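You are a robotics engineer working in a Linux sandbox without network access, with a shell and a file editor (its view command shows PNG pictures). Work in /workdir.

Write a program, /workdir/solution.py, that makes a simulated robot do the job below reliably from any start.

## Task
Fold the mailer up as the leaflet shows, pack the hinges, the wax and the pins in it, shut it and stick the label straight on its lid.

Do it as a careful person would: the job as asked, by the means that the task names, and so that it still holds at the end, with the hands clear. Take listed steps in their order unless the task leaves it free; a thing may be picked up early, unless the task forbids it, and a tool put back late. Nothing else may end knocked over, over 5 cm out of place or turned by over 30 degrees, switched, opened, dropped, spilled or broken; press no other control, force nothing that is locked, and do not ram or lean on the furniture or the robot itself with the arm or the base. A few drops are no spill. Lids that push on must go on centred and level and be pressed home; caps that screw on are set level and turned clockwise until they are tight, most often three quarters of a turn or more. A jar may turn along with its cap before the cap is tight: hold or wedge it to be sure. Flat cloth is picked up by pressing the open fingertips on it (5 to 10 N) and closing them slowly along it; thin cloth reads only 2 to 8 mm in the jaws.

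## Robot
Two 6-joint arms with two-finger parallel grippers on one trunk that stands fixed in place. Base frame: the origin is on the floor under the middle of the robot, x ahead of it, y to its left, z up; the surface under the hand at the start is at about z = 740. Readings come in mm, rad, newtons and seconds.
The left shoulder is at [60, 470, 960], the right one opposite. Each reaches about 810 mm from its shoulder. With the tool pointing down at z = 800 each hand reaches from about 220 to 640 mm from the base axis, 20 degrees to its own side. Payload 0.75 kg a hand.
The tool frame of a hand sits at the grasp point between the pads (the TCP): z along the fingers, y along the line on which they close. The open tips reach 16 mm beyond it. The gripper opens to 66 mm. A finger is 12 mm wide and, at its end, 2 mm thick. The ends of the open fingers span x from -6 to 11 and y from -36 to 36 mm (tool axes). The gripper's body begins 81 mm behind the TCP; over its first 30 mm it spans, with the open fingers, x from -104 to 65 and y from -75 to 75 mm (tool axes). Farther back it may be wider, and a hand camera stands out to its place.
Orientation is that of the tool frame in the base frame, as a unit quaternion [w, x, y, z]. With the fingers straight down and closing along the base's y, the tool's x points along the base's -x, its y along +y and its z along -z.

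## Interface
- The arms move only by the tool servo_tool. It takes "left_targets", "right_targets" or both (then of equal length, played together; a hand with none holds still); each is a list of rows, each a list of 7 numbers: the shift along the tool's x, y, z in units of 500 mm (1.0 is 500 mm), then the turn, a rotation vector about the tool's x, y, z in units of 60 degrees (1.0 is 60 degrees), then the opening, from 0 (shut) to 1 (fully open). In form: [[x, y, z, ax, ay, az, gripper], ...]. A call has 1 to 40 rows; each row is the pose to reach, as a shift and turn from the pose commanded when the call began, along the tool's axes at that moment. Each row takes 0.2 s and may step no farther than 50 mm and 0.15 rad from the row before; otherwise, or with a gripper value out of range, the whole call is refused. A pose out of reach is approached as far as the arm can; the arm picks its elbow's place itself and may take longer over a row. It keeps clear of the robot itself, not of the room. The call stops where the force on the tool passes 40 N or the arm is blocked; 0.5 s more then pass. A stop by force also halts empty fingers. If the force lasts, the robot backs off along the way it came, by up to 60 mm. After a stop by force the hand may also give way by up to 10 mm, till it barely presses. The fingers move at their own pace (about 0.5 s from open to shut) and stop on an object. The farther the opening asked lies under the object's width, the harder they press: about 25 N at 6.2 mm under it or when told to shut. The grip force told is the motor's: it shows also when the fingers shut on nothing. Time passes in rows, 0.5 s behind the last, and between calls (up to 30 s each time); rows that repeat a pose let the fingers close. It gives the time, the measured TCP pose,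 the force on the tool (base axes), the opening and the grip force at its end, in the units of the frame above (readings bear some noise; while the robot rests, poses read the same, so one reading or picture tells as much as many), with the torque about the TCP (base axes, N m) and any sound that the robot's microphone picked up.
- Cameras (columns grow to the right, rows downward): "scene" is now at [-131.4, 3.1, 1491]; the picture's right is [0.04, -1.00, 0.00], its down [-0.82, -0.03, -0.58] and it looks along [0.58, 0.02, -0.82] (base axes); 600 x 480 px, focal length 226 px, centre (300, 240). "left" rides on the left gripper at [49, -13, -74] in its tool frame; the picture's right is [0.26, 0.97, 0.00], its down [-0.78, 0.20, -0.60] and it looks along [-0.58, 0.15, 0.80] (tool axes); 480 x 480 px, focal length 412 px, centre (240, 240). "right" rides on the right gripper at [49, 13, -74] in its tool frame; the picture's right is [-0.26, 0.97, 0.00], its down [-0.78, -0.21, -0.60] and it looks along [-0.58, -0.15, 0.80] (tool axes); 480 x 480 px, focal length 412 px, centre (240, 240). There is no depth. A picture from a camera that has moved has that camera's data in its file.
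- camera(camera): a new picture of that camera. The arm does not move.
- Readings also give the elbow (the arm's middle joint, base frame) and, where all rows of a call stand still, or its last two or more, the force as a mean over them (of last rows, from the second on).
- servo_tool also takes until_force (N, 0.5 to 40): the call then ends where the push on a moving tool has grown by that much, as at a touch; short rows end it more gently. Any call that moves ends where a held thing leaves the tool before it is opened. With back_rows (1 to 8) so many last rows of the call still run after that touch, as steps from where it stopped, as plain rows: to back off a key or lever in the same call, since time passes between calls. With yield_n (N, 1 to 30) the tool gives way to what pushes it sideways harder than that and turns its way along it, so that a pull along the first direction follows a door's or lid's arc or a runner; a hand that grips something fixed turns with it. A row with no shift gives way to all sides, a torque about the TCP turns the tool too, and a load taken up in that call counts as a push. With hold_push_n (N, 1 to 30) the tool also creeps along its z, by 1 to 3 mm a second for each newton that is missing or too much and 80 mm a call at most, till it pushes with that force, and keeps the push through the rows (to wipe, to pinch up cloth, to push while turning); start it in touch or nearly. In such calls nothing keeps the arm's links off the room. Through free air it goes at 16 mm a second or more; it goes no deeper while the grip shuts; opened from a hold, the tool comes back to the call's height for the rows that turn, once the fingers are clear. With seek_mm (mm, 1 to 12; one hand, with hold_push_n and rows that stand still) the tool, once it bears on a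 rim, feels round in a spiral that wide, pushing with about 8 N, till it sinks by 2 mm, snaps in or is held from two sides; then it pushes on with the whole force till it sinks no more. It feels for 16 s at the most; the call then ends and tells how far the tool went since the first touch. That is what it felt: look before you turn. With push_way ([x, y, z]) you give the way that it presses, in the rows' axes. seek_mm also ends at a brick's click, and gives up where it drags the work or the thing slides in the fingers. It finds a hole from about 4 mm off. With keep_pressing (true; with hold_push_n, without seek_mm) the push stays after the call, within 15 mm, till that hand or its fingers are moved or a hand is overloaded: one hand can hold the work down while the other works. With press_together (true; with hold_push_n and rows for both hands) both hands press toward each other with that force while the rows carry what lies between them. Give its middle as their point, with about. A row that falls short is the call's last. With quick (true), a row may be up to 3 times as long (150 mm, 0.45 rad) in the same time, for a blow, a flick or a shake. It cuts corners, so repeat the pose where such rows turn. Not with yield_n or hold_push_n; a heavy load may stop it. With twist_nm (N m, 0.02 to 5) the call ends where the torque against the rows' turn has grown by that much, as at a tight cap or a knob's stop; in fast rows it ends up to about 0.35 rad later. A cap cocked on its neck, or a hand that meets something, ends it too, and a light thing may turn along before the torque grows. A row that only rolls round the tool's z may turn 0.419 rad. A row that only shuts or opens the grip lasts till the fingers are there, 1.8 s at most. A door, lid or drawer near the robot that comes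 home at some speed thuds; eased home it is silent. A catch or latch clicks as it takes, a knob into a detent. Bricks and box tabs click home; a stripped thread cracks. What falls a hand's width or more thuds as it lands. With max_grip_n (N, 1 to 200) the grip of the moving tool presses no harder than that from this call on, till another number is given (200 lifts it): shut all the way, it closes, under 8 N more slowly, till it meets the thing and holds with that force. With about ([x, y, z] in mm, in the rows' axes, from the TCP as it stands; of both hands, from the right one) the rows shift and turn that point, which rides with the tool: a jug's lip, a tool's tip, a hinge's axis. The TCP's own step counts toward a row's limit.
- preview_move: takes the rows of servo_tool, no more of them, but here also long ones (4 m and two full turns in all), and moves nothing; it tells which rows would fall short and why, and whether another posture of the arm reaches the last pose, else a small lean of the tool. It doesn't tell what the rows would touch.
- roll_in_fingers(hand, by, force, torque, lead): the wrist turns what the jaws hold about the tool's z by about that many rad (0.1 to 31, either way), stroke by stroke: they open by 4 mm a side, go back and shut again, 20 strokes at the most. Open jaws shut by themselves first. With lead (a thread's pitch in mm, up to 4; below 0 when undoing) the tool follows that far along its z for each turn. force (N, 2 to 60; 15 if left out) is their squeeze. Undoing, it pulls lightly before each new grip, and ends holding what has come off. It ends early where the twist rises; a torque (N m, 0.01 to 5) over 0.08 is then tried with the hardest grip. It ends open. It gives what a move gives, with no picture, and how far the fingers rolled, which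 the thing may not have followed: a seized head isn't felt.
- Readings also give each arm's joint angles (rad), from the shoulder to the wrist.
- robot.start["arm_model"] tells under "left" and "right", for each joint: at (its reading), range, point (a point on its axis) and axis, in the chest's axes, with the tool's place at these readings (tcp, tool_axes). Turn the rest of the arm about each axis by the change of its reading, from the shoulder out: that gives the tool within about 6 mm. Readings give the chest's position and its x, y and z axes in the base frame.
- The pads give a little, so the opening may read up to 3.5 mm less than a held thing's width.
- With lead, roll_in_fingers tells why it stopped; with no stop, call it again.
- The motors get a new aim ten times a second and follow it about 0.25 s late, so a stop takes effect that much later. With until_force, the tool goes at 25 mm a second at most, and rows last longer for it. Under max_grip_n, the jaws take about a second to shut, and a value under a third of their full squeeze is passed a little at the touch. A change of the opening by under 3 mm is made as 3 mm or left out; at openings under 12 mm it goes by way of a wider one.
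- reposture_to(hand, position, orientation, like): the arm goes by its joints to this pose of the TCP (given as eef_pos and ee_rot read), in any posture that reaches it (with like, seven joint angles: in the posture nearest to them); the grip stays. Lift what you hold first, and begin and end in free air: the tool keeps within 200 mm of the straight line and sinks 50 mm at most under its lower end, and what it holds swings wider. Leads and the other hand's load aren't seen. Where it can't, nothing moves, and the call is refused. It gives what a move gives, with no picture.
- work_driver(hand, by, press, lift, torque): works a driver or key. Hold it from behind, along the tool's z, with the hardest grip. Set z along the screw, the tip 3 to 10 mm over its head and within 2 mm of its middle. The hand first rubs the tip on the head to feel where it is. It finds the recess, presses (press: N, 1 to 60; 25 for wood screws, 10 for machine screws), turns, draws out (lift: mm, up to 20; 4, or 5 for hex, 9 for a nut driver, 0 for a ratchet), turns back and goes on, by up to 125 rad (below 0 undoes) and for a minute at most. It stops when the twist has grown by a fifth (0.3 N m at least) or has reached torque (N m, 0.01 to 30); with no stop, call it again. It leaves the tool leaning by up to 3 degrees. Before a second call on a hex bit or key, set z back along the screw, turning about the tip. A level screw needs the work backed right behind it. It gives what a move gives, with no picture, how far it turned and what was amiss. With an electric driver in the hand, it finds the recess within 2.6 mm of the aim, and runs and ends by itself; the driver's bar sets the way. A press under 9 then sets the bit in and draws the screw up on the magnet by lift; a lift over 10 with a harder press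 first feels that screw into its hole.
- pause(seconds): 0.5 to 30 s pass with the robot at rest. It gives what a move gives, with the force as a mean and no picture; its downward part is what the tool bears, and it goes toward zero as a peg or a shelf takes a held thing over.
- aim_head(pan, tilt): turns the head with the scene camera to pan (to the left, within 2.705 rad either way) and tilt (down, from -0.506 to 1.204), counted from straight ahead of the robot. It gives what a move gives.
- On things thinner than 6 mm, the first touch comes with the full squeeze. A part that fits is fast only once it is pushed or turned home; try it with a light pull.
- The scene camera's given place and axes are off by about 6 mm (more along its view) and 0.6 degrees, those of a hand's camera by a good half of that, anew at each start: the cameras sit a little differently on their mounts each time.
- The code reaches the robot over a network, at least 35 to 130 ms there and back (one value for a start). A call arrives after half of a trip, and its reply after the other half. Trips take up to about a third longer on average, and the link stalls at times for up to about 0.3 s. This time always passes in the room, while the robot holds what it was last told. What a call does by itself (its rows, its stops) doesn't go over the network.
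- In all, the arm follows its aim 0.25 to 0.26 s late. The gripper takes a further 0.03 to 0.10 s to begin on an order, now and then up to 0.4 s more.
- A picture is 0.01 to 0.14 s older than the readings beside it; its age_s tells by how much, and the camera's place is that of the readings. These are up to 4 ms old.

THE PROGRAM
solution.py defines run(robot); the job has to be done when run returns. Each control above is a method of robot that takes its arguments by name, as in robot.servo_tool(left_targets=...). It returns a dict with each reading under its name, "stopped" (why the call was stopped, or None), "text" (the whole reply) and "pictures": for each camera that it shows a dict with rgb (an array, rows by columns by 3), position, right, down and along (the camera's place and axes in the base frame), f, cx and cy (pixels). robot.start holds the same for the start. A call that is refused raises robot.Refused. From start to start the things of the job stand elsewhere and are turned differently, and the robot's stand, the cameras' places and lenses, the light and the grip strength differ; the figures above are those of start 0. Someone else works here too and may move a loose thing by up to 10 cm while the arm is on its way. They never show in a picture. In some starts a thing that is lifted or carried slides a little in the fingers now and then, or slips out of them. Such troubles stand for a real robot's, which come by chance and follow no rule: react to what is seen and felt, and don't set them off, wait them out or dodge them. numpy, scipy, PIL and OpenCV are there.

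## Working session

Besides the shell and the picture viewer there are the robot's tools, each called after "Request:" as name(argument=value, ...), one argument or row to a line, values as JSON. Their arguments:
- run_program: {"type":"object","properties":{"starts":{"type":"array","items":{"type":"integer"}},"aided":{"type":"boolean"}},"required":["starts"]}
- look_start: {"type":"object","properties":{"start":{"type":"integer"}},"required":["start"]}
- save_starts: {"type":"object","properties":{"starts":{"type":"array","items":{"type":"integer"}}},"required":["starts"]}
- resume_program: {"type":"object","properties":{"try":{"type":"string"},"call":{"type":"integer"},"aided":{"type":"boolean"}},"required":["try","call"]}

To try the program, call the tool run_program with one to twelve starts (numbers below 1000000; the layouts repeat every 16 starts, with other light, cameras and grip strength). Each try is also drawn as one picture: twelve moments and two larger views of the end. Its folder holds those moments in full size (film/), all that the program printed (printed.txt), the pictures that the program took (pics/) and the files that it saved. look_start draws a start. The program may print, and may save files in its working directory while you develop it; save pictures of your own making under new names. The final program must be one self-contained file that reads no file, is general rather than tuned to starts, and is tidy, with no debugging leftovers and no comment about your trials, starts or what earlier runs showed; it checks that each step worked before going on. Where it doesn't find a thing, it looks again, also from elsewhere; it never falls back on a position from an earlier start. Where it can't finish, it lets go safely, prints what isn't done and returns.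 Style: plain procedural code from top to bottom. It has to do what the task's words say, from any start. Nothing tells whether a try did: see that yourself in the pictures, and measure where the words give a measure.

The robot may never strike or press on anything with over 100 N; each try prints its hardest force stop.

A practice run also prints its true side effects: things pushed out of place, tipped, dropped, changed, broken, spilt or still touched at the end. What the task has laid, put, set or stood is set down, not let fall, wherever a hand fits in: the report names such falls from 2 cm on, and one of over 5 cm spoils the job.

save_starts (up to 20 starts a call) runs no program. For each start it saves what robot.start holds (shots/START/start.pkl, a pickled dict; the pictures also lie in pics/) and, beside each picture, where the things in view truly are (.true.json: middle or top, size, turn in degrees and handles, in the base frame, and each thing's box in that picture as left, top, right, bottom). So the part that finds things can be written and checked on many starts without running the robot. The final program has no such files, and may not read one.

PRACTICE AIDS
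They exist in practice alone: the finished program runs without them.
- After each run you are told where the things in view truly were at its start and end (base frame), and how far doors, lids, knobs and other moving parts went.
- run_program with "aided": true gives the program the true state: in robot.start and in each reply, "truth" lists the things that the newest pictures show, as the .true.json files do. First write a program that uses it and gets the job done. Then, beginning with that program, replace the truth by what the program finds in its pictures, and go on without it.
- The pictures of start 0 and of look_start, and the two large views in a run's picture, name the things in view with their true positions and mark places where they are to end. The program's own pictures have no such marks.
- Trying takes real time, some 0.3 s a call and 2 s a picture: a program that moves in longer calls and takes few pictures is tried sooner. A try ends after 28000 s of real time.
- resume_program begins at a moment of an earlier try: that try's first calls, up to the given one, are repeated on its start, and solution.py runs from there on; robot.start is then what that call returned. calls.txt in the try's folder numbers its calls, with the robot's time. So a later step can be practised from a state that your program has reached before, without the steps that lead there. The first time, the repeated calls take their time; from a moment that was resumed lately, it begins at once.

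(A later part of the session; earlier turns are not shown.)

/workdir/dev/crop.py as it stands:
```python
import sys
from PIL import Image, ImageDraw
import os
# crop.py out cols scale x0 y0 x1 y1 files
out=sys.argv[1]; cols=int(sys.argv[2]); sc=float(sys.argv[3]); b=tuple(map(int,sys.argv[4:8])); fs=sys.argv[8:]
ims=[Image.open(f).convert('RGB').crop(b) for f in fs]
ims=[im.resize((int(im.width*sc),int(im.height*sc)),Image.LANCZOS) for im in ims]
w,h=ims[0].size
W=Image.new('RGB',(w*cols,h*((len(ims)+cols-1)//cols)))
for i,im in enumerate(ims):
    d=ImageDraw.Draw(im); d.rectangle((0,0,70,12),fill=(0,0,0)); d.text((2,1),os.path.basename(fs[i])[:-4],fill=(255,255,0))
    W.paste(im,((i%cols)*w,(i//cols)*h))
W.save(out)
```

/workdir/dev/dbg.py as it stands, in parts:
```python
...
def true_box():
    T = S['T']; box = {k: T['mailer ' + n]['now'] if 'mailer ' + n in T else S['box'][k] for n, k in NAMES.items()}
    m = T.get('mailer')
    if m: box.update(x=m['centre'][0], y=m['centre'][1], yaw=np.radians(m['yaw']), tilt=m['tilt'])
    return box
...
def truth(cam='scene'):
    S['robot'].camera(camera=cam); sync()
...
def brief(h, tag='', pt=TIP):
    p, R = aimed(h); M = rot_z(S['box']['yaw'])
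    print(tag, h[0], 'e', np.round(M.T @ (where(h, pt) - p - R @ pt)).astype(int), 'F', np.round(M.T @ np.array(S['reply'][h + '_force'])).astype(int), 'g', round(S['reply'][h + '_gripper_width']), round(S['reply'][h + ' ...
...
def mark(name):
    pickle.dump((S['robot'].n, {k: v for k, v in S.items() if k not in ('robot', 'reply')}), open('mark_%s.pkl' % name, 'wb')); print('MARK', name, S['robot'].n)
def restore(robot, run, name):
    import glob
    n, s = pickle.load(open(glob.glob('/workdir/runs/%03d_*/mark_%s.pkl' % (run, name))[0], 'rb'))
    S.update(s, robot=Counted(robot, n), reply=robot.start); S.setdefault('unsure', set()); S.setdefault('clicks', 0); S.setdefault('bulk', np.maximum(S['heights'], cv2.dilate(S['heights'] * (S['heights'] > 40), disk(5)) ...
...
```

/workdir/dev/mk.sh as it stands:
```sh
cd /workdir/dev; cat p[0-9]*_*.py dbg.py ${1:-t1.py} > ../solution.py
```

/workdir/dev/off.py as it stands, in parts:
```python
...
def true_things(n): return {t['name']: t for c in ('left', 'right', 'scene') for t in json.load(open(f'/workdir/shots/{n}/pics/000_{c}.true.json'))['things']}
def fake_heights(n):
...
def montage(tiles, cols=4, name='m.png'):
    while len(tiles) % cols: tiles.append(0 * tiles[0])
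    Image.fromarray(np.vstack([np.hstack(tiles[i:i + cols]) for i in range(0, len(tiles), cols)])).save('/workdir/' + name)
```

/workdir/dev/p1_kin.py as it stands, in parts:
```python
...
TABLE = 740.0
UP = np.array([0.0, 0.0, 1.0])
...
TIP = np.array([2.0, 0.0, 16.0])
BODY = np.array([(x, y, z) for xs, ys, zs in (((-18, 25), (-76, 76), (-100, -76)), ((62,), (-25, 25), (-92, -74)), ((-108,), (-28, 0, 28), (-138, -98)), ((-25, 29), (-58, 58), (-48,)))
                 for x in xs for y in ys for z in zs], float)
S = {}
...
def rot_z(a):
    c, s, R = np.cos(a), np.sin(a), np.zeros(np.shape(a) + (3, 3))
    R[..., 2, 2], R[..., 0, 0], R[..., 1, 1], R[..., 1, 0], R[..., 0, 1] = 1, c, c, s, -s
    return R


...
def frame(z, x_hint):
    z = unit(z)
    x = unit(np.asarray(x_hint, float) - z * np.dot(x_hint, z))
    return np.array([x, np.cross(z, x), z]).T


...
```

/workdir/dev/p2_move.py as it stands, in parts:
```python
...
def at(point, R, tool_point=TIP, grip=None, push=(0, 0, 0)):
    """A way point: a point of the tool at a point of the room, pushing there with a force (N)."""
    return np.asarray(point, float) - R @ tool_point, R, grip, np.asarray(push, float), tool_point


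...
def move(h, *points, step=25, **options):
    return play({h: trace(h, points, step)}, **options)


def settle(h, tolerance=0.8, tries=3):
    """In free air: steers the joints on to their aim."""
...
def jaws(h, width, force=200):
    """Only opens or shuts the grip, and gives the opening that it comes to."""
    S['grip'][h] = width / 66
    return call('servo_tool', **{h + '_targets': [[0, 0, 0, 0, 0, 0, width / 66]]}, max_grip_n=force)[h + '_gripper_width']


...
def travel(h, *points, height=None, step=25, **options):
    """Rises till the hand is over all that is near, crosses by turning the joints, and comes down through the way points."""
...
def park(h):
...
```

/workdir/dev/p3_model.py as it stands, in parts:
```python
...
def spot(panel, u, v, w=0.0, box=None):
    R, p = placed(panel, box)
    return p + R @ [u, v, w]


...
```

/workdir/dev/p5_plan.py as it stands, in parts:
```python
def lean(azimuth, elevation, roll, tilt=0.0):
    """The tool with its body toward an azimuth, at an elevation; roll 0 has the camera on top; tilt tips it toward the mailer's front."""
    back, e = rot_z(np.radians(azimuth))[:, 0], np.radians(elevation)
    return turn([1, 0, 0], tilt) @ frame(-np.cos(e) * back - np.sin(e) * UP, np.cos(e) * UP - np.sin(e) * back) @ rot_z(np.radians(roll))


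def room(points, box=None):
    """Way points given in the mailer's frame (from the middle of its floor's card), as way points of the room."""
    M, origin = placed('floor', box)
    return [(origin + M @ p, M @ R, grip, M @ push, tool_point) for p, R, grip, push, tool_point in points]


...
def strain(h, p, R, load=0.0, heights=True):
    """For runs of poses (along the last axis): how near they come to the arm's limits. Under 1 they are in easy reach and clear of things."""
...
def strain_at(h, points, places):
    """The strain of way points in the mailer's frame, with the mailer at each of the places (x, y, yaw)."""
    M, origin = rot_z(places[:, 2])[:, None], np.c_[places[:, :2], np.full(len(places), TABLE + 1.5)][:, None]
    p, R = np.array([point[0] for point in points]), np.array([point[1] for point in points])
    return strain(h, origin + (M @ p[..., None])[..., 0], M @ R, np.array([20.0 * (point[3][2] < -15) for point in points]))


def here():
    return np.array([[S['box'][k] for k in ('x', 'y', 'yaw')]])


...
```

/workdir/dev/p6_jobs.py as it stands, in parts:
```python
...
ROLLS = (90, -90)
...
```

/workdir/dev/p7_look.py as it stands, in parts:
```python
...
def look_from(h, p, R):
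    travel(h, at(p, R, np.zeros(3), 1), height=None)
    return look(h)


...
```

View /workdir/runs/080_start7/film.png

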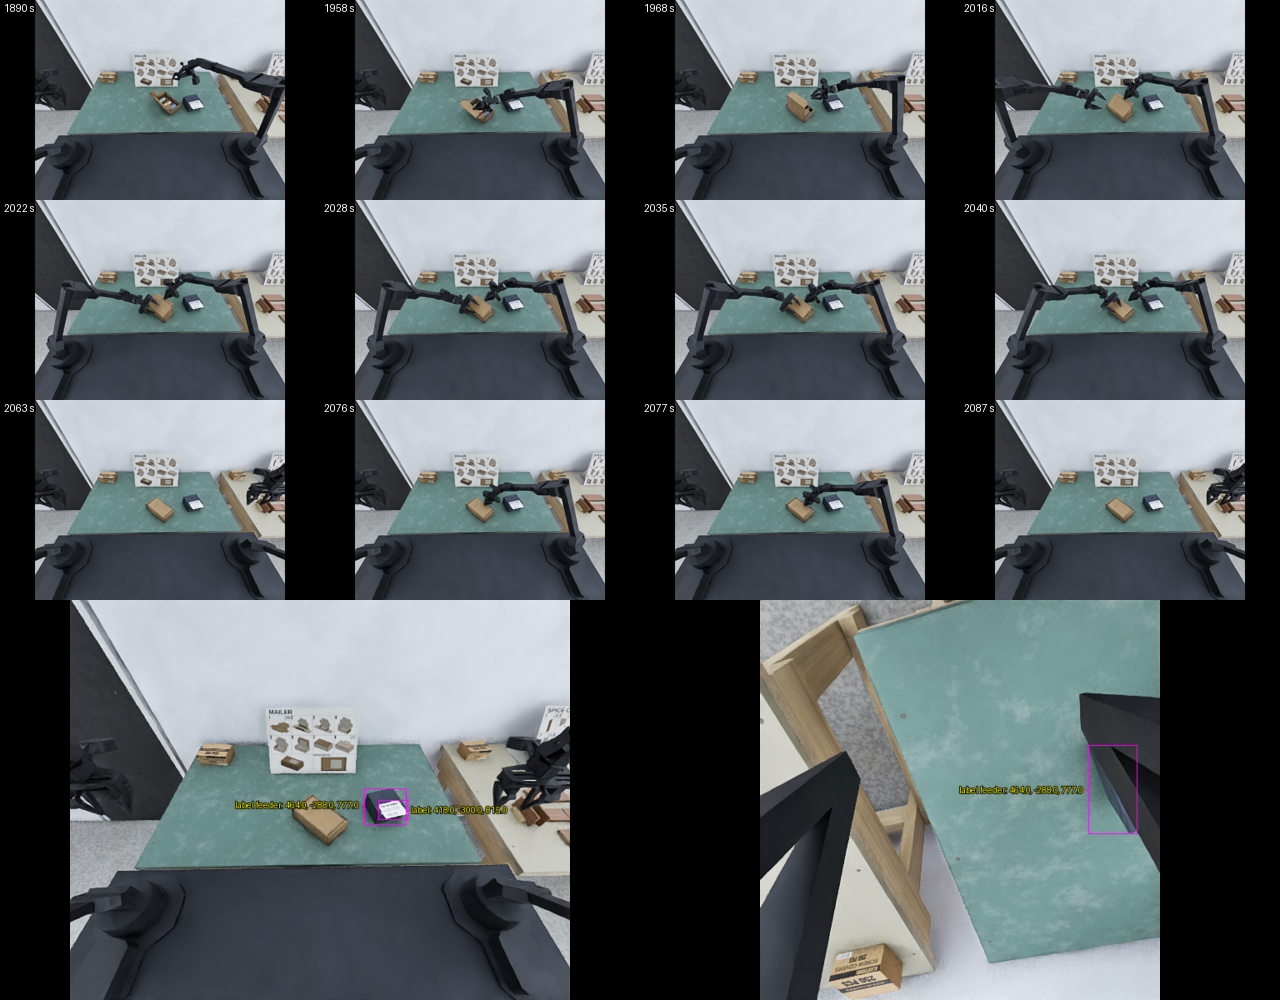

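```bash
cd /workdir; python - <<'E'
import json,glob,pickle
for n in (0,7,3):
    seen=set()
    for c in ('scene','right','left'):
        j=json.load(open(f'shots/{n}/pics/000_{c}.true.json'))
        if c=='scene' and n==0: print([k for k in j])
        for t in j['things']:
            if ('label' in t['name'] or 'leaflet' in t['name'] or 'inside' in t['name'] or t['name'] in('pins','mailer')) and t['name'] not in seen:
                seen.add(t['name']); print(n,t)
n,s=pickle.load(open('runs/080_start7/mark_label.pkl','rb'))
print(list(s['T']))
print(s['T']['mailer lid'])
E
```

```text
['time_s', 'things']
0 {'name': 'mailer', 'centre': [345.0, 48.0, 741.0], 'size': [196.0, 108.0, 3.0], 'yaw': -8.0, 'tilt': 0, 'foot_top_z': [740.0, 743.0], 'box': [272, 230, 309, 276]}
0 {'name': 'mailer inside', 'top': [345.0, 52.0, 743.0], 'size': [152.0, 81.0], 'yaw': -8.0}
0 {'name': 'pins', 'centre': [239.0, 336.0, 752.0], 'size': [60.0, 40.0, 24.0], 'yaw': 27.0, 'tilt': 0, 'foot_top_z': [740.0, 764.0], 'box': [202, 262, 219, 278]}
0 {'name': 'label', 'centre': [502.0, -200.0, 815.0], 'size': [90.0, 70.0, 0.0], 'yaw': -127.0, 'tilt': 0, 'foot_top_z': [815.0, 816.0], 'box': [341, 201, 369, 221]}
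7 {'name': 'mailer', 'centre': [365.0, 29.0, 741.0], 'size': [196.0, 108.0, 3.0], 'yaw': -107.0, 'tilt': 0, 'foot_top_z': [740.0, 743.0], 'box': [252, 259, 318, 301]}
7 {'name': 'mailer inside', 'top': [369.0, 28.0, 743.0], 'size': [152.0, 81.0], 'yaw': -107.0}
7 {'name': 'pins', 'centre': [619.0, 186.0, 752.0], 'size': [60.0, 40.0, 24.0], 'yaw': 80.0, 'tilt': 0, 'foot_top_z': [740.0, 764.0], 'box': [237, 216, 255, 229]}
7 {'name': 'label', 'centre': [417.0, -301.0, 815.0], 'size': [90.0, 70.0, 0.0], 'yaw': -75.0, 'tilt': 0, 'foot_top_z': [815.0, 816.0], 'box': [370, 241, 405, 263]}
3 {'name': 'mailer', 'centre': [448.0, 137.0, 741.0], 'size': [196.0, 108.0, 3.0], 'yaw': 110.0, 'tilt': 0, 'foot_top_z': [740.0, 743.0], 'box': [274, 196, 340, 228]}
3 {'name': 'mailer inside', 'top': [444.0, 136.0, 743.0], 'size': [152.0, 81.0], 'yaw': 110.0}
3 {'name': 'pins', 'centre': [385.0, 406.0, 752.0], 'size': [60.0, 40.0, 24.0], 'yaw': -34.0, 'tilt': 0, 'foot_top_z': [740.0, 764.0], 'box': [207, 199, 231, 220]}
3 {'name': 'label', 'centre': [379.0, -279.0, 815.0], 'size': [90.0, 70.0, 0.0], 'yaw': -61.0, 'tilt': 0, 'foot_top_z': [815.0, 816.0], 'box': [430, 226, 474, 254]}
['mailer', 'hinges', 'mailer inside', 'wax', 'pins', 'label', 'mailer left inner wall', 'mailer left wall top', 'mailer left front ear', 'mailer left outer wall', 'mailer right front ear', 'mailer right outer wall', 'mailer front wall', 'mailer right wall top', 'mailer left back ear', 'mailer right inner wall', 'mailer left lid wing', 'mailer back wall', 'mailer lid', 'label feeder', 'mailer right back ear', 'mailer right lid wing', 'mailer tuck flap', 'care card carton', 'mailer leaflet']
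{'name': 'mailer lid', 'centre': [412.0, -16.0, 794.0], 'moves': 'turns', 'axis': [0.71, 0.71, 0.0], 'pivot': [375.0, 21.0, 796.0], 'now': 91.3, 'shut_open': [90.0, 0.0]}
```

```bash
cd /workdir; cat > dev/t1.py <<'E'
def peek(h, target, dist, azimuth, elevation):
    offset, axes = S['mount'][h]
    opts = []
    for az in (azimuth,):
        along = -np.array([np.cos(np.radians(elevation)) * np.cos(np.radians(az)), np.cos(np.radians(elevation)) * np.sin(np.radians(az)), np.sin(np.radians(elevation))])
        for spin in range(0, 360, 15):
            C = frame(along, np.cross(along, UP) if elevation < 89 else [0, -1, 0]) @ rot_z(np.radians(spin))
            R = C @ axes.T; p = np.array(target) - along * dist - R @ offset
            low = (p + np.vstack([BODY, TIP]) @ R.T)[:, 2].min()
            opts.append((float(strain(h, p[None], R[None])) + 9 * (low < 770) + min(spin, 360 - spin) / 1000, spin, p, R))
    s, spin, p, R = min(opts, key=lambda o: o[0]); print('peek', azimuth, elevation, round(s, 2), spin)
    if s < 1.1: return look_from(h, p, R)
def run(robot):
    restore(robot, 80, 'label'); S['only'] = ['lid', 'tuck']
    L = S['T']['label']; c, y = np.array(L['centre']), L['yaw']
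    peek('right', c, 200, y - 90, 80)
    peek('right', c, 200, y - 90, 35)
    peek('right', c, 200, y - 20, 25)
    peek('right', c, 200, y - 160, 25)
    peek('right', c, 200, y - 45, 15)
    peek('right', [790, 8, 870], 300, 200, 25)
    peek('right', spot('floor', 0, 0, 55), 250, -90, 75)
    park('right')
E
sh dev/mk.sh
```

```text
(no output)
```

Request:
resume_program(
  try="080_start7",
  call=909,
  aided=true,
)

```text
start 7: the program ran to its end; ended at 2152 s after 18 calls; force stops 0; side effects: none; picture: runs/081_start7/film.png
truly, at the start (base frame, mm): mailer middle [365.0, 29.0, 741.0], turned -107.0 degrees; hinges middle [320.0, 397.0, 753.0], turned -41.0 degrees; mailer inside top [369.0, 28.0, 743.0], turned -107.0 degrees; wax middle [482.0, 465.0, 750.0], turned -83.0 degrees; pins middle [619.0, 186.0, 752.0], turned 80.0 degrees; label middle [417.0, -301.0, 815.0], turned -75.0 degrees; mailer left inner wall middle [420.0, 207.0, 741.0], turned to 0.0 degrees (shut 90.0, open 0.0); mailer left wall top middle [411.0, 179.0, 741.0], turned to 0.0 degrees (shut 90.0, open 0.0); mailer left front ear middle [324.0, 166.0, 741.0], turned to -0.0 degrees (shut 90.0, open 0.0); mailer left outer wall middle [402.0, 149.0, 741.0], turned to -0.0 degrees (shut 90.0, open 0.0); mailer right front ear middle [253.0, -61.0, 741.0], turned to -0.0 degrees (shut 90.0, open 0.0); mailer right outer wall middle [327.0, -92.0, 741.0], turned to -0.0 degrees (shut 90.0, open 0.0); mailer front wall middle [287.0, 53.0, 741.0], turned to 0.0 degrees (shut 90.0, open 0.0); mailer right wall top middle [318.0, -121.0, 741.0], turned to 0.0 degrees (shut 90.0, open 0.0); mailer left back ear middle [477.0, 118.0, 741.0], turned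 to 0.0 degrees (shut 90.0, open 0.0); mailer right inner wall middle [309.0, -150.0, 741.0], turned to 0.0 degrees (shut 90.0, open 0.0)
truly, at the end (base frame, mm): label middle [418.0, -300.0, 815.0], turned -75.0 degrees; label feeder middle [464.0, -288.0, 777.0], turned -75.0 degrees
truly, parts that move: mailer left inner wall turns from 90 (shut) to 0 (open) degrees: 0 at the start, 0 to 88.7 on the way, 88.7 at the end; mailer left wall top turns from 90 (shut) to 0 (open) degrees: 0 at the start, 0 to 90.7 on the way, 90.5 at the end; mailer left front ear turns from 90 (shut) to 0 (open) degrees: -0 at the start, -0 to 89.5 on the way, 89.5 at the end; mailer left outer wall turns from 90 (shut) to 0 (open) degrees: -0 at the start, -0 to 89.5 on the way, 89.5 at the end; mailer right front ear turns from 90 (shut) to 0 (open) degrees: -0 at the start, -0 to 89.5 on the way, 89.5 at the end; mailer right outer wall turns from 90 (shut) to 0 (open) degrees: -0 at the start, -0 to 89.5 on the way, 89.5 at the end; mailer front wall turns from 90 (shut) to 0 (open) degrees: 0 at the start, 0 to 89.8 on the way, 89.2 at the end; mailer right wall top turns from 90 (shut) to 0 (open) degrees: 0 at the start, 0 to 89.7 on the way, 89.7 at the end
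peek -165.0 80 0.04 45
peek -165.0 35 0.33 135
peek -95.0 25 0.14 225
peek -235.0 25 0.09 270
peek -120.0 15 0.09 270
peek 200 25 0.53 255
peek -90 75 0.0 0
```

```bash
cd /workdir; python dev/crop.py m.png 3 1 0 0 480 480 $(ls runs/081_start7/pics/*right.png | tail -7); ls runs/081_start7/pics | tail -16
```

```text
1000_right.json
1000_right.png
1002_right.json
1002_right.png
1005_right.json
1005_right.png
1007_right.json
1007_right.png
1009_right.json
1009_right.png
993_scene.json
993_scene.png
995_right.json
995_right.png
997_right.json
997_right.png
```

View /workdir/m.png

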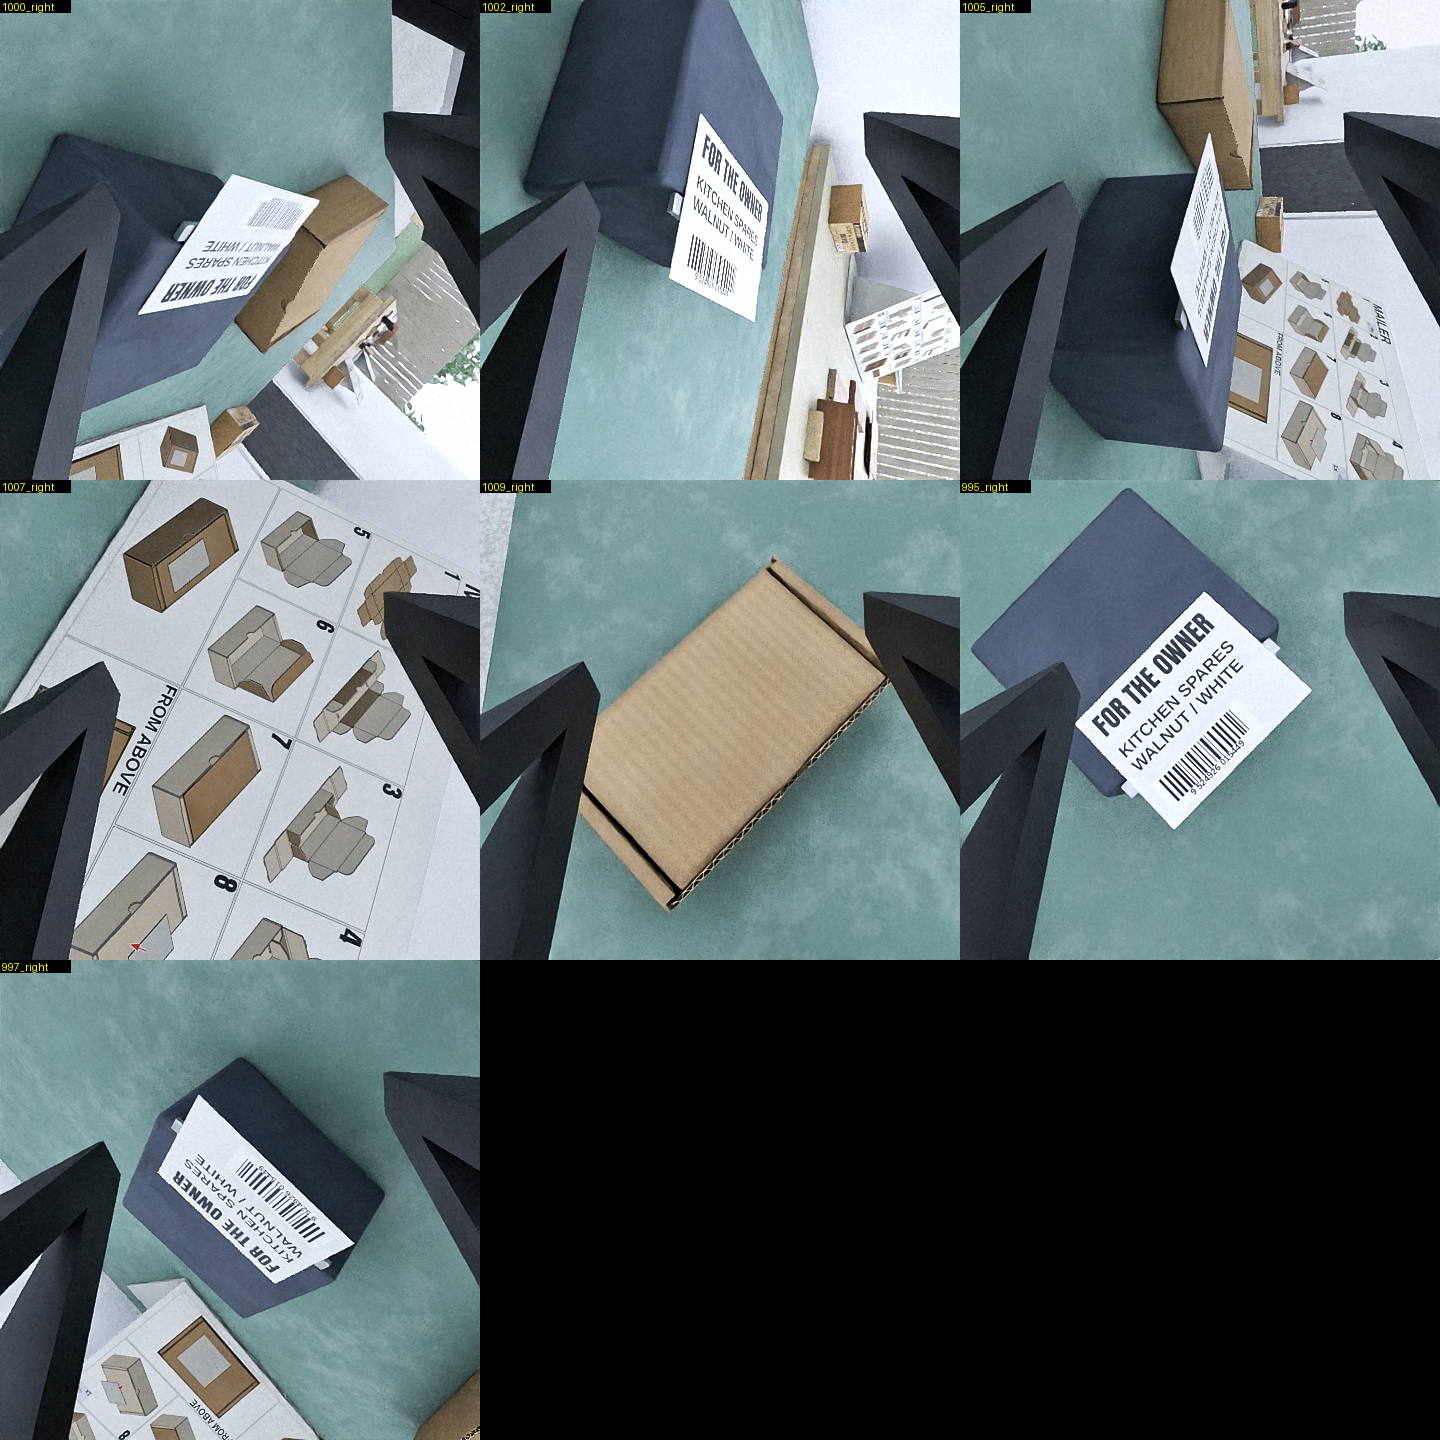

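```bash
cd /workdir; cat > dev/c7.py <<'E'
exec(open('/workdir/dev/off.py').read())
tiles = []
for n in range(16):
    im = np.array(Image.open(f'/workdir/shots/{n}/pics/000_scene.png').convert('RGB'))
    T = true_things(n); L = T['label']; print(n, L['centre'][:2], L['yaw'], end='; ')
    tiles.append(cv2.resize(im[90:230, 200:420], None, fx=1.7, fy=1.7, interpolation=cv2.INTER_CUBIC))
montage(tiles)
E
python dev/c7.py
```

```text
0 [502.0, -200.0] -127.0; 1 [471.0, -257.0] -88.0; 2 [493.0, -284.0] -55.0; 3 [379.0, -279.0] -61.0; 4 [392.0, -232.0] -113.0; 5 [424.0, -258.0] -106.0; 6 [395.0, -213.0] -122.0; 7 [417.0, -301.0] -75.0; 8 [513.0, -208.0] -53.0; 9 [400.0, -210.0] -74.0; 10 [419.0, -238.0] -55.0; 11 [287.0, -235.0] -72.0; 12 [464.0, -220.0] -118.0; 13 [341.0, -252.0] -78.0; 14 [507.0, -191.0] -53.0; 15 [362.0, -245.0] -95.0; 
```

View /workdir/m.png

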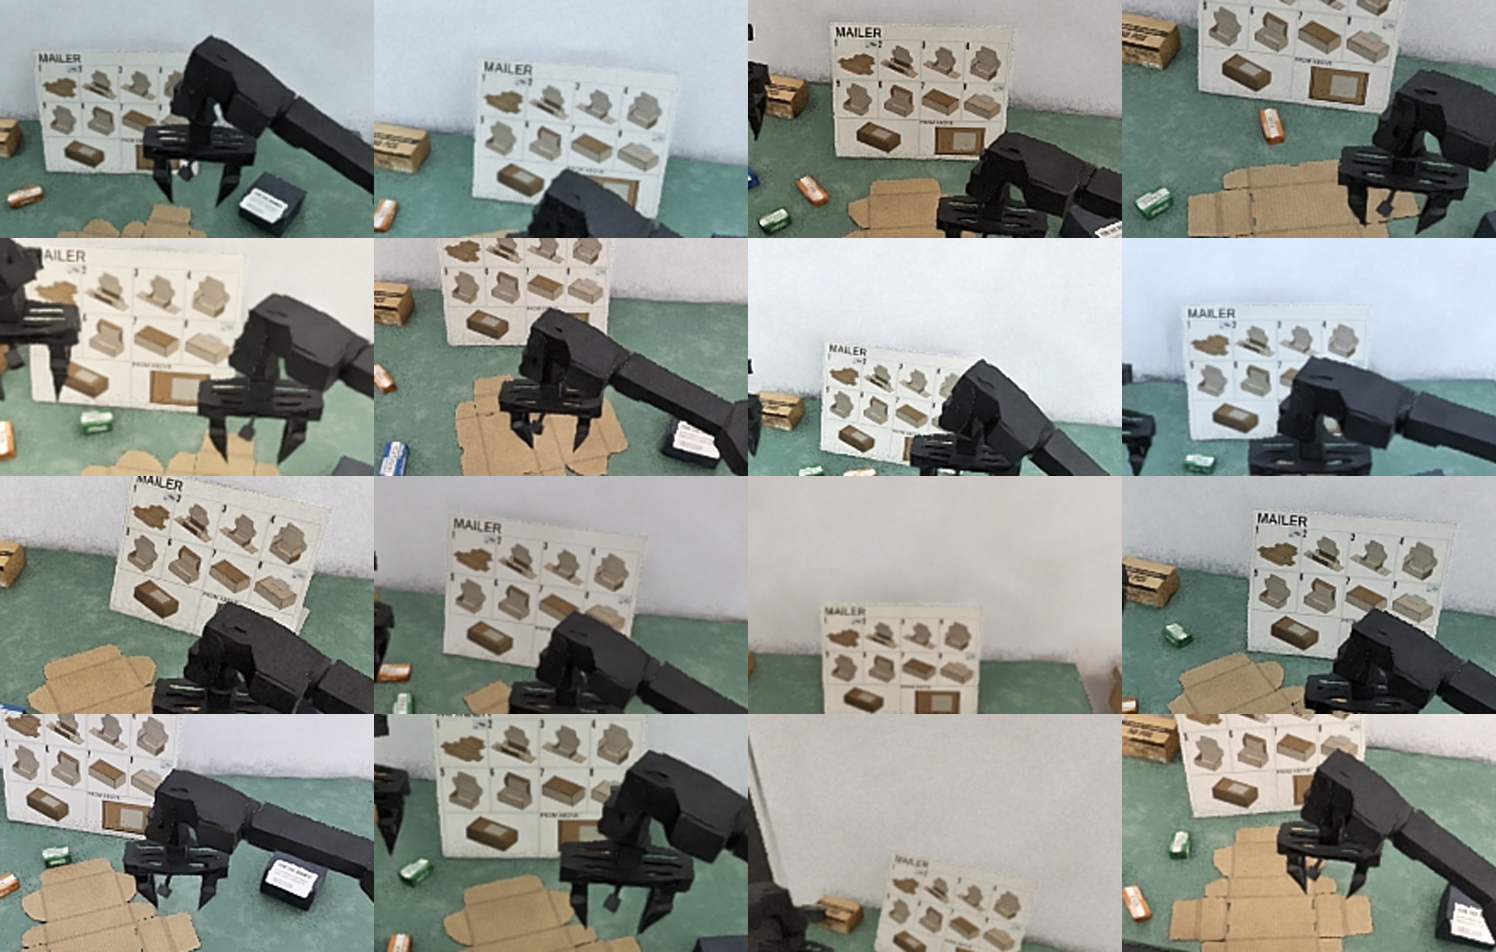

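```bash
cd /workdir; cat > dev/c7.py <<'E'
exec(open('/workdir/dev/off.py').read())
for n in range(16):
    fake_heights(n); S['bulk'] = 0 * S['heights']; L = S['T']['label']; out = []
    for az in (0, -30, 30):
      row = []
      for el in (20, 30, 40, 50, 60):
        ways = [[at([0, -26, 73.5], lean(-90 + az, el, roll), grip=0)] for roll in ROLLS]
        row.append(min(float(strain_at('right', w, np.array([[*L['centre'][:2], np.radians(L['yaw'])]]))[0]) for w in ways))
      out.append(np.round(row, 1))
    print(n, L['centre'][:2], L['yaw'], *out)
E
python dev/c7.py
cat >> dev/dbg.py <<'E'
def peek(h, target, dist, azimuth, elevation):
    offset, axes = S['mount'][h]
    opts = []
    along = -np.array([np.cos(np.radians(elevation)) * np.cos(np.radians(azimuth)), np.cos(np.radians(elevation)) * np.sin(np.radians(azimuth)), np.sin(np.radians(elevation))])
    for spin in range(0, 360, 15):
        C = frame(along, np.cross(along, UP) if elevation < 89 else [0, -1, 0]) @ rot_z(np.radians(spin))
        R = C @ axes.T; p = np.array(target) - along * dist - R @ offset
        low = (p + np.vstack([BODY, TIP]) @ R.T)[:, 2].min()
        opts.append((max(float(strain(h, p[None], R[None])), 0.7) + 9 * (low < 770) + min(spin, 360 - spin) / 1000, spin, p, R))
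    s, spin, p, R = min(opts, key=lambda o: o[0]); print('peek', azimuth, elevation, round(s, 2), spin)
    if s < 1.1: return look_from(h, p, R)
def lab(tag=''):
    L = S['T']['label']; b = true_box(); print(tag, 'label' if 'label' in S['fresh'] else 'label?', rot_z(-b['yaw']) @ (np.array(L['centre']) - [b['x'], b['y'], TABLE]), round(L['yaw'] - np.degrees(b['yaw'])), L['tilt'], L['foot_top_z'], L['size'])
E
cat > dev/t1.py <<'E'
def run(robot):
    restore(robot, 80, 'label'); S['only'] = ['lid', 'tuck']
    L = S['T']['label']; place = dict(x=L['centre'][0], y=L['centre'][1], yaw=np.radians(L['yaw'])); h = 'right'
    S['bulk'] = 0 * S['bulk']
    opts = [(max(strain_at(h, [at([0, -26, 73.5], lean(-90, 30, r))], np.array([list(place.values())]))[0], strain_at(h, [at([20, -24, 60], lean(-90, 30, r))], here())[0]), r) for r in ROLLS]
    print(opts); R = lean(-90, 30, min(opts)[1])
    def pt(y, z, w): return room([at([0, y, 73.5 + z], R, grip=w / 66)], place)[0]
    travel(h, pt(-60, 12, 24), pt(-45, 0, 24)); settle(h)
    move(h, pt(-26, 0, 24), step=5); settle(h); truth(h)
    jaws(h, 0, 10); truth(h); truth(); brief(h, 'shut'); lab()
    for y, z in ((-31, 3), (-41, 10), (-56, 25), (-70, 50), (-80, 90)):
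        move(h, pt(y, z, 0), step=5); truth(); brief(h, y); lab()
    truth(h)
    mark('held')
    def on(v, z, w=0, el=30): return room([at([20, v, 56.5 + z], lean(-90, el, min(opts)[1]), grip=w / 66)])[0]
    travel(h, on(-24, 80), height=130); settle(h); truth(h); truth(); lab('over')
    peek('left', spot('floor', 20, 0, 75), 230, np.degrees(S['box']['yaw']) + 170, 25)
    mark('over')
E
sh dev/mk.sh
```

```text
0 [502.0, -200.0] -127.0 [0. 0. 0. 0. 0.] [1.2 1.  0.8 0.6 0.5] [0.3 0.1 0.2 0.3 0.3]
1 [471.0, -257.0] -88.0 [0.6 0.6 0.4 0.7 0.7] [0.  0.  0.  0.  0.1] [1.3 1.3 1.2 1.2 1.1]
2 [493.0, -284.0] -55.0 [1.  1.  0.8 1.1 1. ] [0.9 0.8 0.7 0.9 0.9] [0.3 0.2 0.1 0.3 0.4]
3 [379.0, -279.0] -61.0 [1.3 1.3 1.3 1.2 1.4] [0.6 0.6 0.6 0.5 0.7] [0.7 0.7 0.6 0.6 0.8]
4 [392.0, -232.0] -113.0 [0. 0. 0. 0. 0.] [0. 0. 0. 0. 0.] [0.5 0.4 0.3 0.6 0.7]
5 [424.0, -258.0] -106.0 [0.1 0.1 0.  0.2 0.3] [0. 0. 0. 0. 0.] [0.8 0.8 0.7 0.9 0.9]
6 [395.0, -213.0] -122.0 [0. 0. 0. 0. 0.] [0.3 0.1 0.  0.  0. ] [0.2 0.2 0.1 0.3 0.4]
7 [417.0, -301.0] -75.0 [1.  1.  1.  0.9 1.2] [0.3 0.3 0.2 0.3 0.5] [0.8 0.8 0.7 0.8 1. ]
8 [513.0, -208.0] -53.0 [1.2 1.1 1.  1.2 0.9] [0.7 0.6 0.6 0.8 0.7] [0.4 0.2 0.3 0.4 0.4]
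9 [400.0, -210.0] -74.0 [0.7 0.7 0.5 0.8 0.9] [0.1 0.  0.  0.1 0.2] [1.1 1.1 1.1 1.1 1.2]
10 [419.0, -238.0] -55.0 [1.3 1.3 1.3 1.2 1.2] [0.6 0.5 0.4 0.7 0.8] [0.5 0.4 0.3 0.6 0.7]
11 [287.0, -235.0] -72.0 [9. 9. 9. 9. 9.] [9. 9. 9. 9. 9.] [9. 9. 9. 9. 9.]
12 [464.0, -220.0] -118.0 [0. 0. 0. 0. 0.] [0.2 0.1 0.  0.  0. ] [0.5 0.4 0.3 0.6 0.6]
13 [341.0, -252.0] -78.0 [9.  9.  9.  9.  0.8] [9.  9.  9.  9.  0.2] [9.  9.  9.  1.2 1.4]
14 [507.0, -191.0] -53.0 [1.2 1.2 1.1 1.3 0.9] [0.7 0.6 0.6 0.8 0.6] [0.4 0.3 0.3 0.5 0.4]
15 [362.0, -245.0] -95.0 [9.  9.  9.  0.3 0.4] [0. 0. 0. 0. 0.] [0.9 0.9 0.8 0.9 1.1]
```

Request:
resume_program(
  try="080_start7",
  call=909,
  aided=true,
)

```text
start 7: the program ran to its end; ended at 2152 s after 34 calls; force stops 0; side effects: none; picture: runs/082_start7/film.png
truly, at the start (base frame, mm): mailer middle [365.0, 29.0, 741.0], turned -107.0 degrees; hinges middle [320.0, 397.0, 753.0], turned -41.0 degrees; mailer inside top [369.0, 28.0, 743.0], turned -107.0 degrees; wax middle [482.0, 465.0, 750.0], turned -83.0 degrees; pins middle [619.0, 186.0, 752.0], turned 80.0 degrees; label middle [417.0, -301.0, 815.0], turned -75.0 degrees; mailer left inner wall middle [420.0, 207.0, 741.0], turned to 0.0 degrees (shut 90.0, open 0.0); mailer left wall top middle [411.0, 179.0, 741.0], turned to 0.0 degrees (shut 90.0, open 0.0); mailer left front ear middle [324.0, 166.0, 741.0], turned to -0.0 degrees (shut 90.0, open 0.0); mailer left outer wall middle [402.0, 149.0, 741.0], turned to -0.0 degrees (shut 90.0, open 0.0); mailer right front ear middle [253.0, -61.0, 741.0], turned to -0.0 degrees (shut 90.0, open 0.0); mailer right outer wall middle [327.0, -92.0, 741.0], turned to -0.0 degrees (shut 90.0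, open 0.0); mailer front wall middle [287.0, 53.0, 741.0], turned to 0.0 degrees (shut 90.0, open 0.0); mailer right wall top middle [318.0, -121.0, 741.0], turned to 0.0 degrees (shut 90.0, open 0.0); mailer left back ear middle [477.0, 118.0, 741.0], turned to 0.0 degrees (shut 90.0, open 0.0); mailer right inner wall middle [309.0, -150.0, 741.0], turned to 0.0 degrees (shut 90.0, open 0.0)
truly, at the end (base frame, mm): label middle [343.0, -322.0, 815.0], turned -76.0 degrees; mailer left wall top middle [345.0, -83.0, 796.0], turned to 90.5 degrees (shut 90.0, open 0.0); mailer lid middle [412.0, -16.0, 794.0], turned to 91.3 degrees (shut 90.0, open 0.0); mailer left lid wing middle [350.0, -78.0, 774.0], turned to 88.9 degrees (shut 90.0, open 0.0); mailer left outer wall middle [343.0, -86.0, 769.0], turned to 89.5 degrees (shut 90.0, open 0.0); mailer left inner wall middle [348.0, -81.0, 769.0], turned to 88.7 degrees (shut 90.0, open 0.0); mailer front wall middle [451.0, -55.0, 769.0], turned to 89.2 degrees (shut 90.0, open 0.0); mailer tuck flap middle [449.0, -53.0, 768.0], turned to 88.3 degrees (shut 90.0, open 0.0); mailer right wall top middle [480.0, 51.0, 797.0], turned to 89.7 degrees (shut 90.0, open 0.0); mailer right inner wall middle [477.0, 48.0, 770.0], turned to 89.6 degrees (shut 90.0, open 0.0); mailer back wall middle [375.0, 22.0, 769.0], turned to 91.3 degrees (shut 90.0, open 0.0); mailer right outer wall middle [482.0, 53.0, 769.0], turned to 89.5 degrees (shut 90.0, open 0.0); label feeder middle [390.0, -310.0, 777.0], turned -76.0 degrees; mailer leaflet middle [804.0, 8.0, 873.0], turned -91.0 degrees
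truly, parts that move: mailer left inner wall turns from 90 (shut) to 0 (open) degrees: 0 at the start, 0 to 88.7 on the way, 88.7 at the end; mailer left wall top turns from 90 (shut) to 0 (open) degrees: 0 at the start, 0 to 90.5 on the way, 90.5 at the end; mailer left front ear turns from 90 (shut) to 0 (open) degrees: -0 at the start, -0 to -0 on the way, -0 at the end; mailer left outer wall turns from 90 (shut) to 0 (open) degrees: -0 at the start, -0 to 89.5 on the way, 89.5 at the end; mailer right front ear turns from 90 (shut) to 0 (open) degrees: -0 at the start, -0 to -0 on the way, -0 at the end; mailer right outer wall turns from 90 (shut) to 0 (open) degrees: -0 at the start, -0 to 89.5 on the way, 89.5 at the end; mailer front wall turns from 90 (shut) to 0 (open) degrees: 0 at the start, 0 to 89.2 on the way, 89.2 at the end; mailer right wall top turns from 90 (shut) to 0 (open) degrees: 0 at the start, 0 to 89.7 on the way, 89.7 at the end
[(np.float64(1.4870893814911488), 90), (np.float64(1.5418448911850071), -90)]
shut r e [-2 -1  0] F [-1  1  2] g 3 11 (412 -16 45 t0) lid:91 tuck:88
 label [-196.6 -205.1   76. ] -120 0 [815.0, 817.0] [90.0, 70.0, 0.0]
-31 r e [ 3 -4  6] F [11 -5 -4] g 0 33 (412 -16 45 t0) lid:91 tuck:88
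 label [-196.6 -205.1   80. ] -120 0 [815.0, 826.0] [90.0, 70.0, 0.0]
-41 r e [ 2 -2  0] F [ 12  -5 -12] g 0 33 (412 -16 45 t0) lid:91 tuck:88
 label [-207.9 -198.    81. ] -120 0 [815.0, 827.0] [90.0, 70.0, 0.0]
-56 r e [ -5   1 -10] F [  8  -3 -22] g 1 33 (412 -16 45 t0) lid:91 tuck:88
 label [-230.5 -186.7   84. ] -120 1 [816.0, 833.0] [90.0, 70.0, 0.0]
STOP stopped in row 6 (right hand): the held thing left the tool; the commanded pose is now the measured one []
-70 r e [0 0 0] F [0 0 1] g 0 26 (412 -16 45 t0) lid:91 tuck:88
 label [-265.2 -167.6   75. ] -121 0 [814.0, 816.0] [90.0, 70.0, 0.0]
-80 r e [0 1 2] F [ 1  0 -4] g 0 26 (412 -16 45 t0) lid:91 tuck:88
 label [-265.2 -167.6   75. ] -121 0 [814.0, 816.0] [90.0, 70.0, 0.0]
MARK held 933
STOP None ['right hand out of reach, approached as far as the arm can: row 1 (row 1: joint 2 at its end (1 is at the shoulder); short by 6.0 mm and 0.017 rad)']
STOP None ['right hand out of reach, approached as far as the arm can: row 1 (row 1: joint 2 at its end (1 is at the shoulder); short by 4.0 mm and 0.035 rad)']
STOP None ['right hand out of reach, approached as far as the arm can: row 1 (row 1: joint 2 at its end (1 is at the shoulder); short by 6.0 mm and 0.052 rad)']
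over label [-265.2 -167.6   75. ] -121 0 [814.0, 816.0] [90.0, 70.0, 0.0]
peek 214.87984027365152 25 0.82 90
MARK over 943
```

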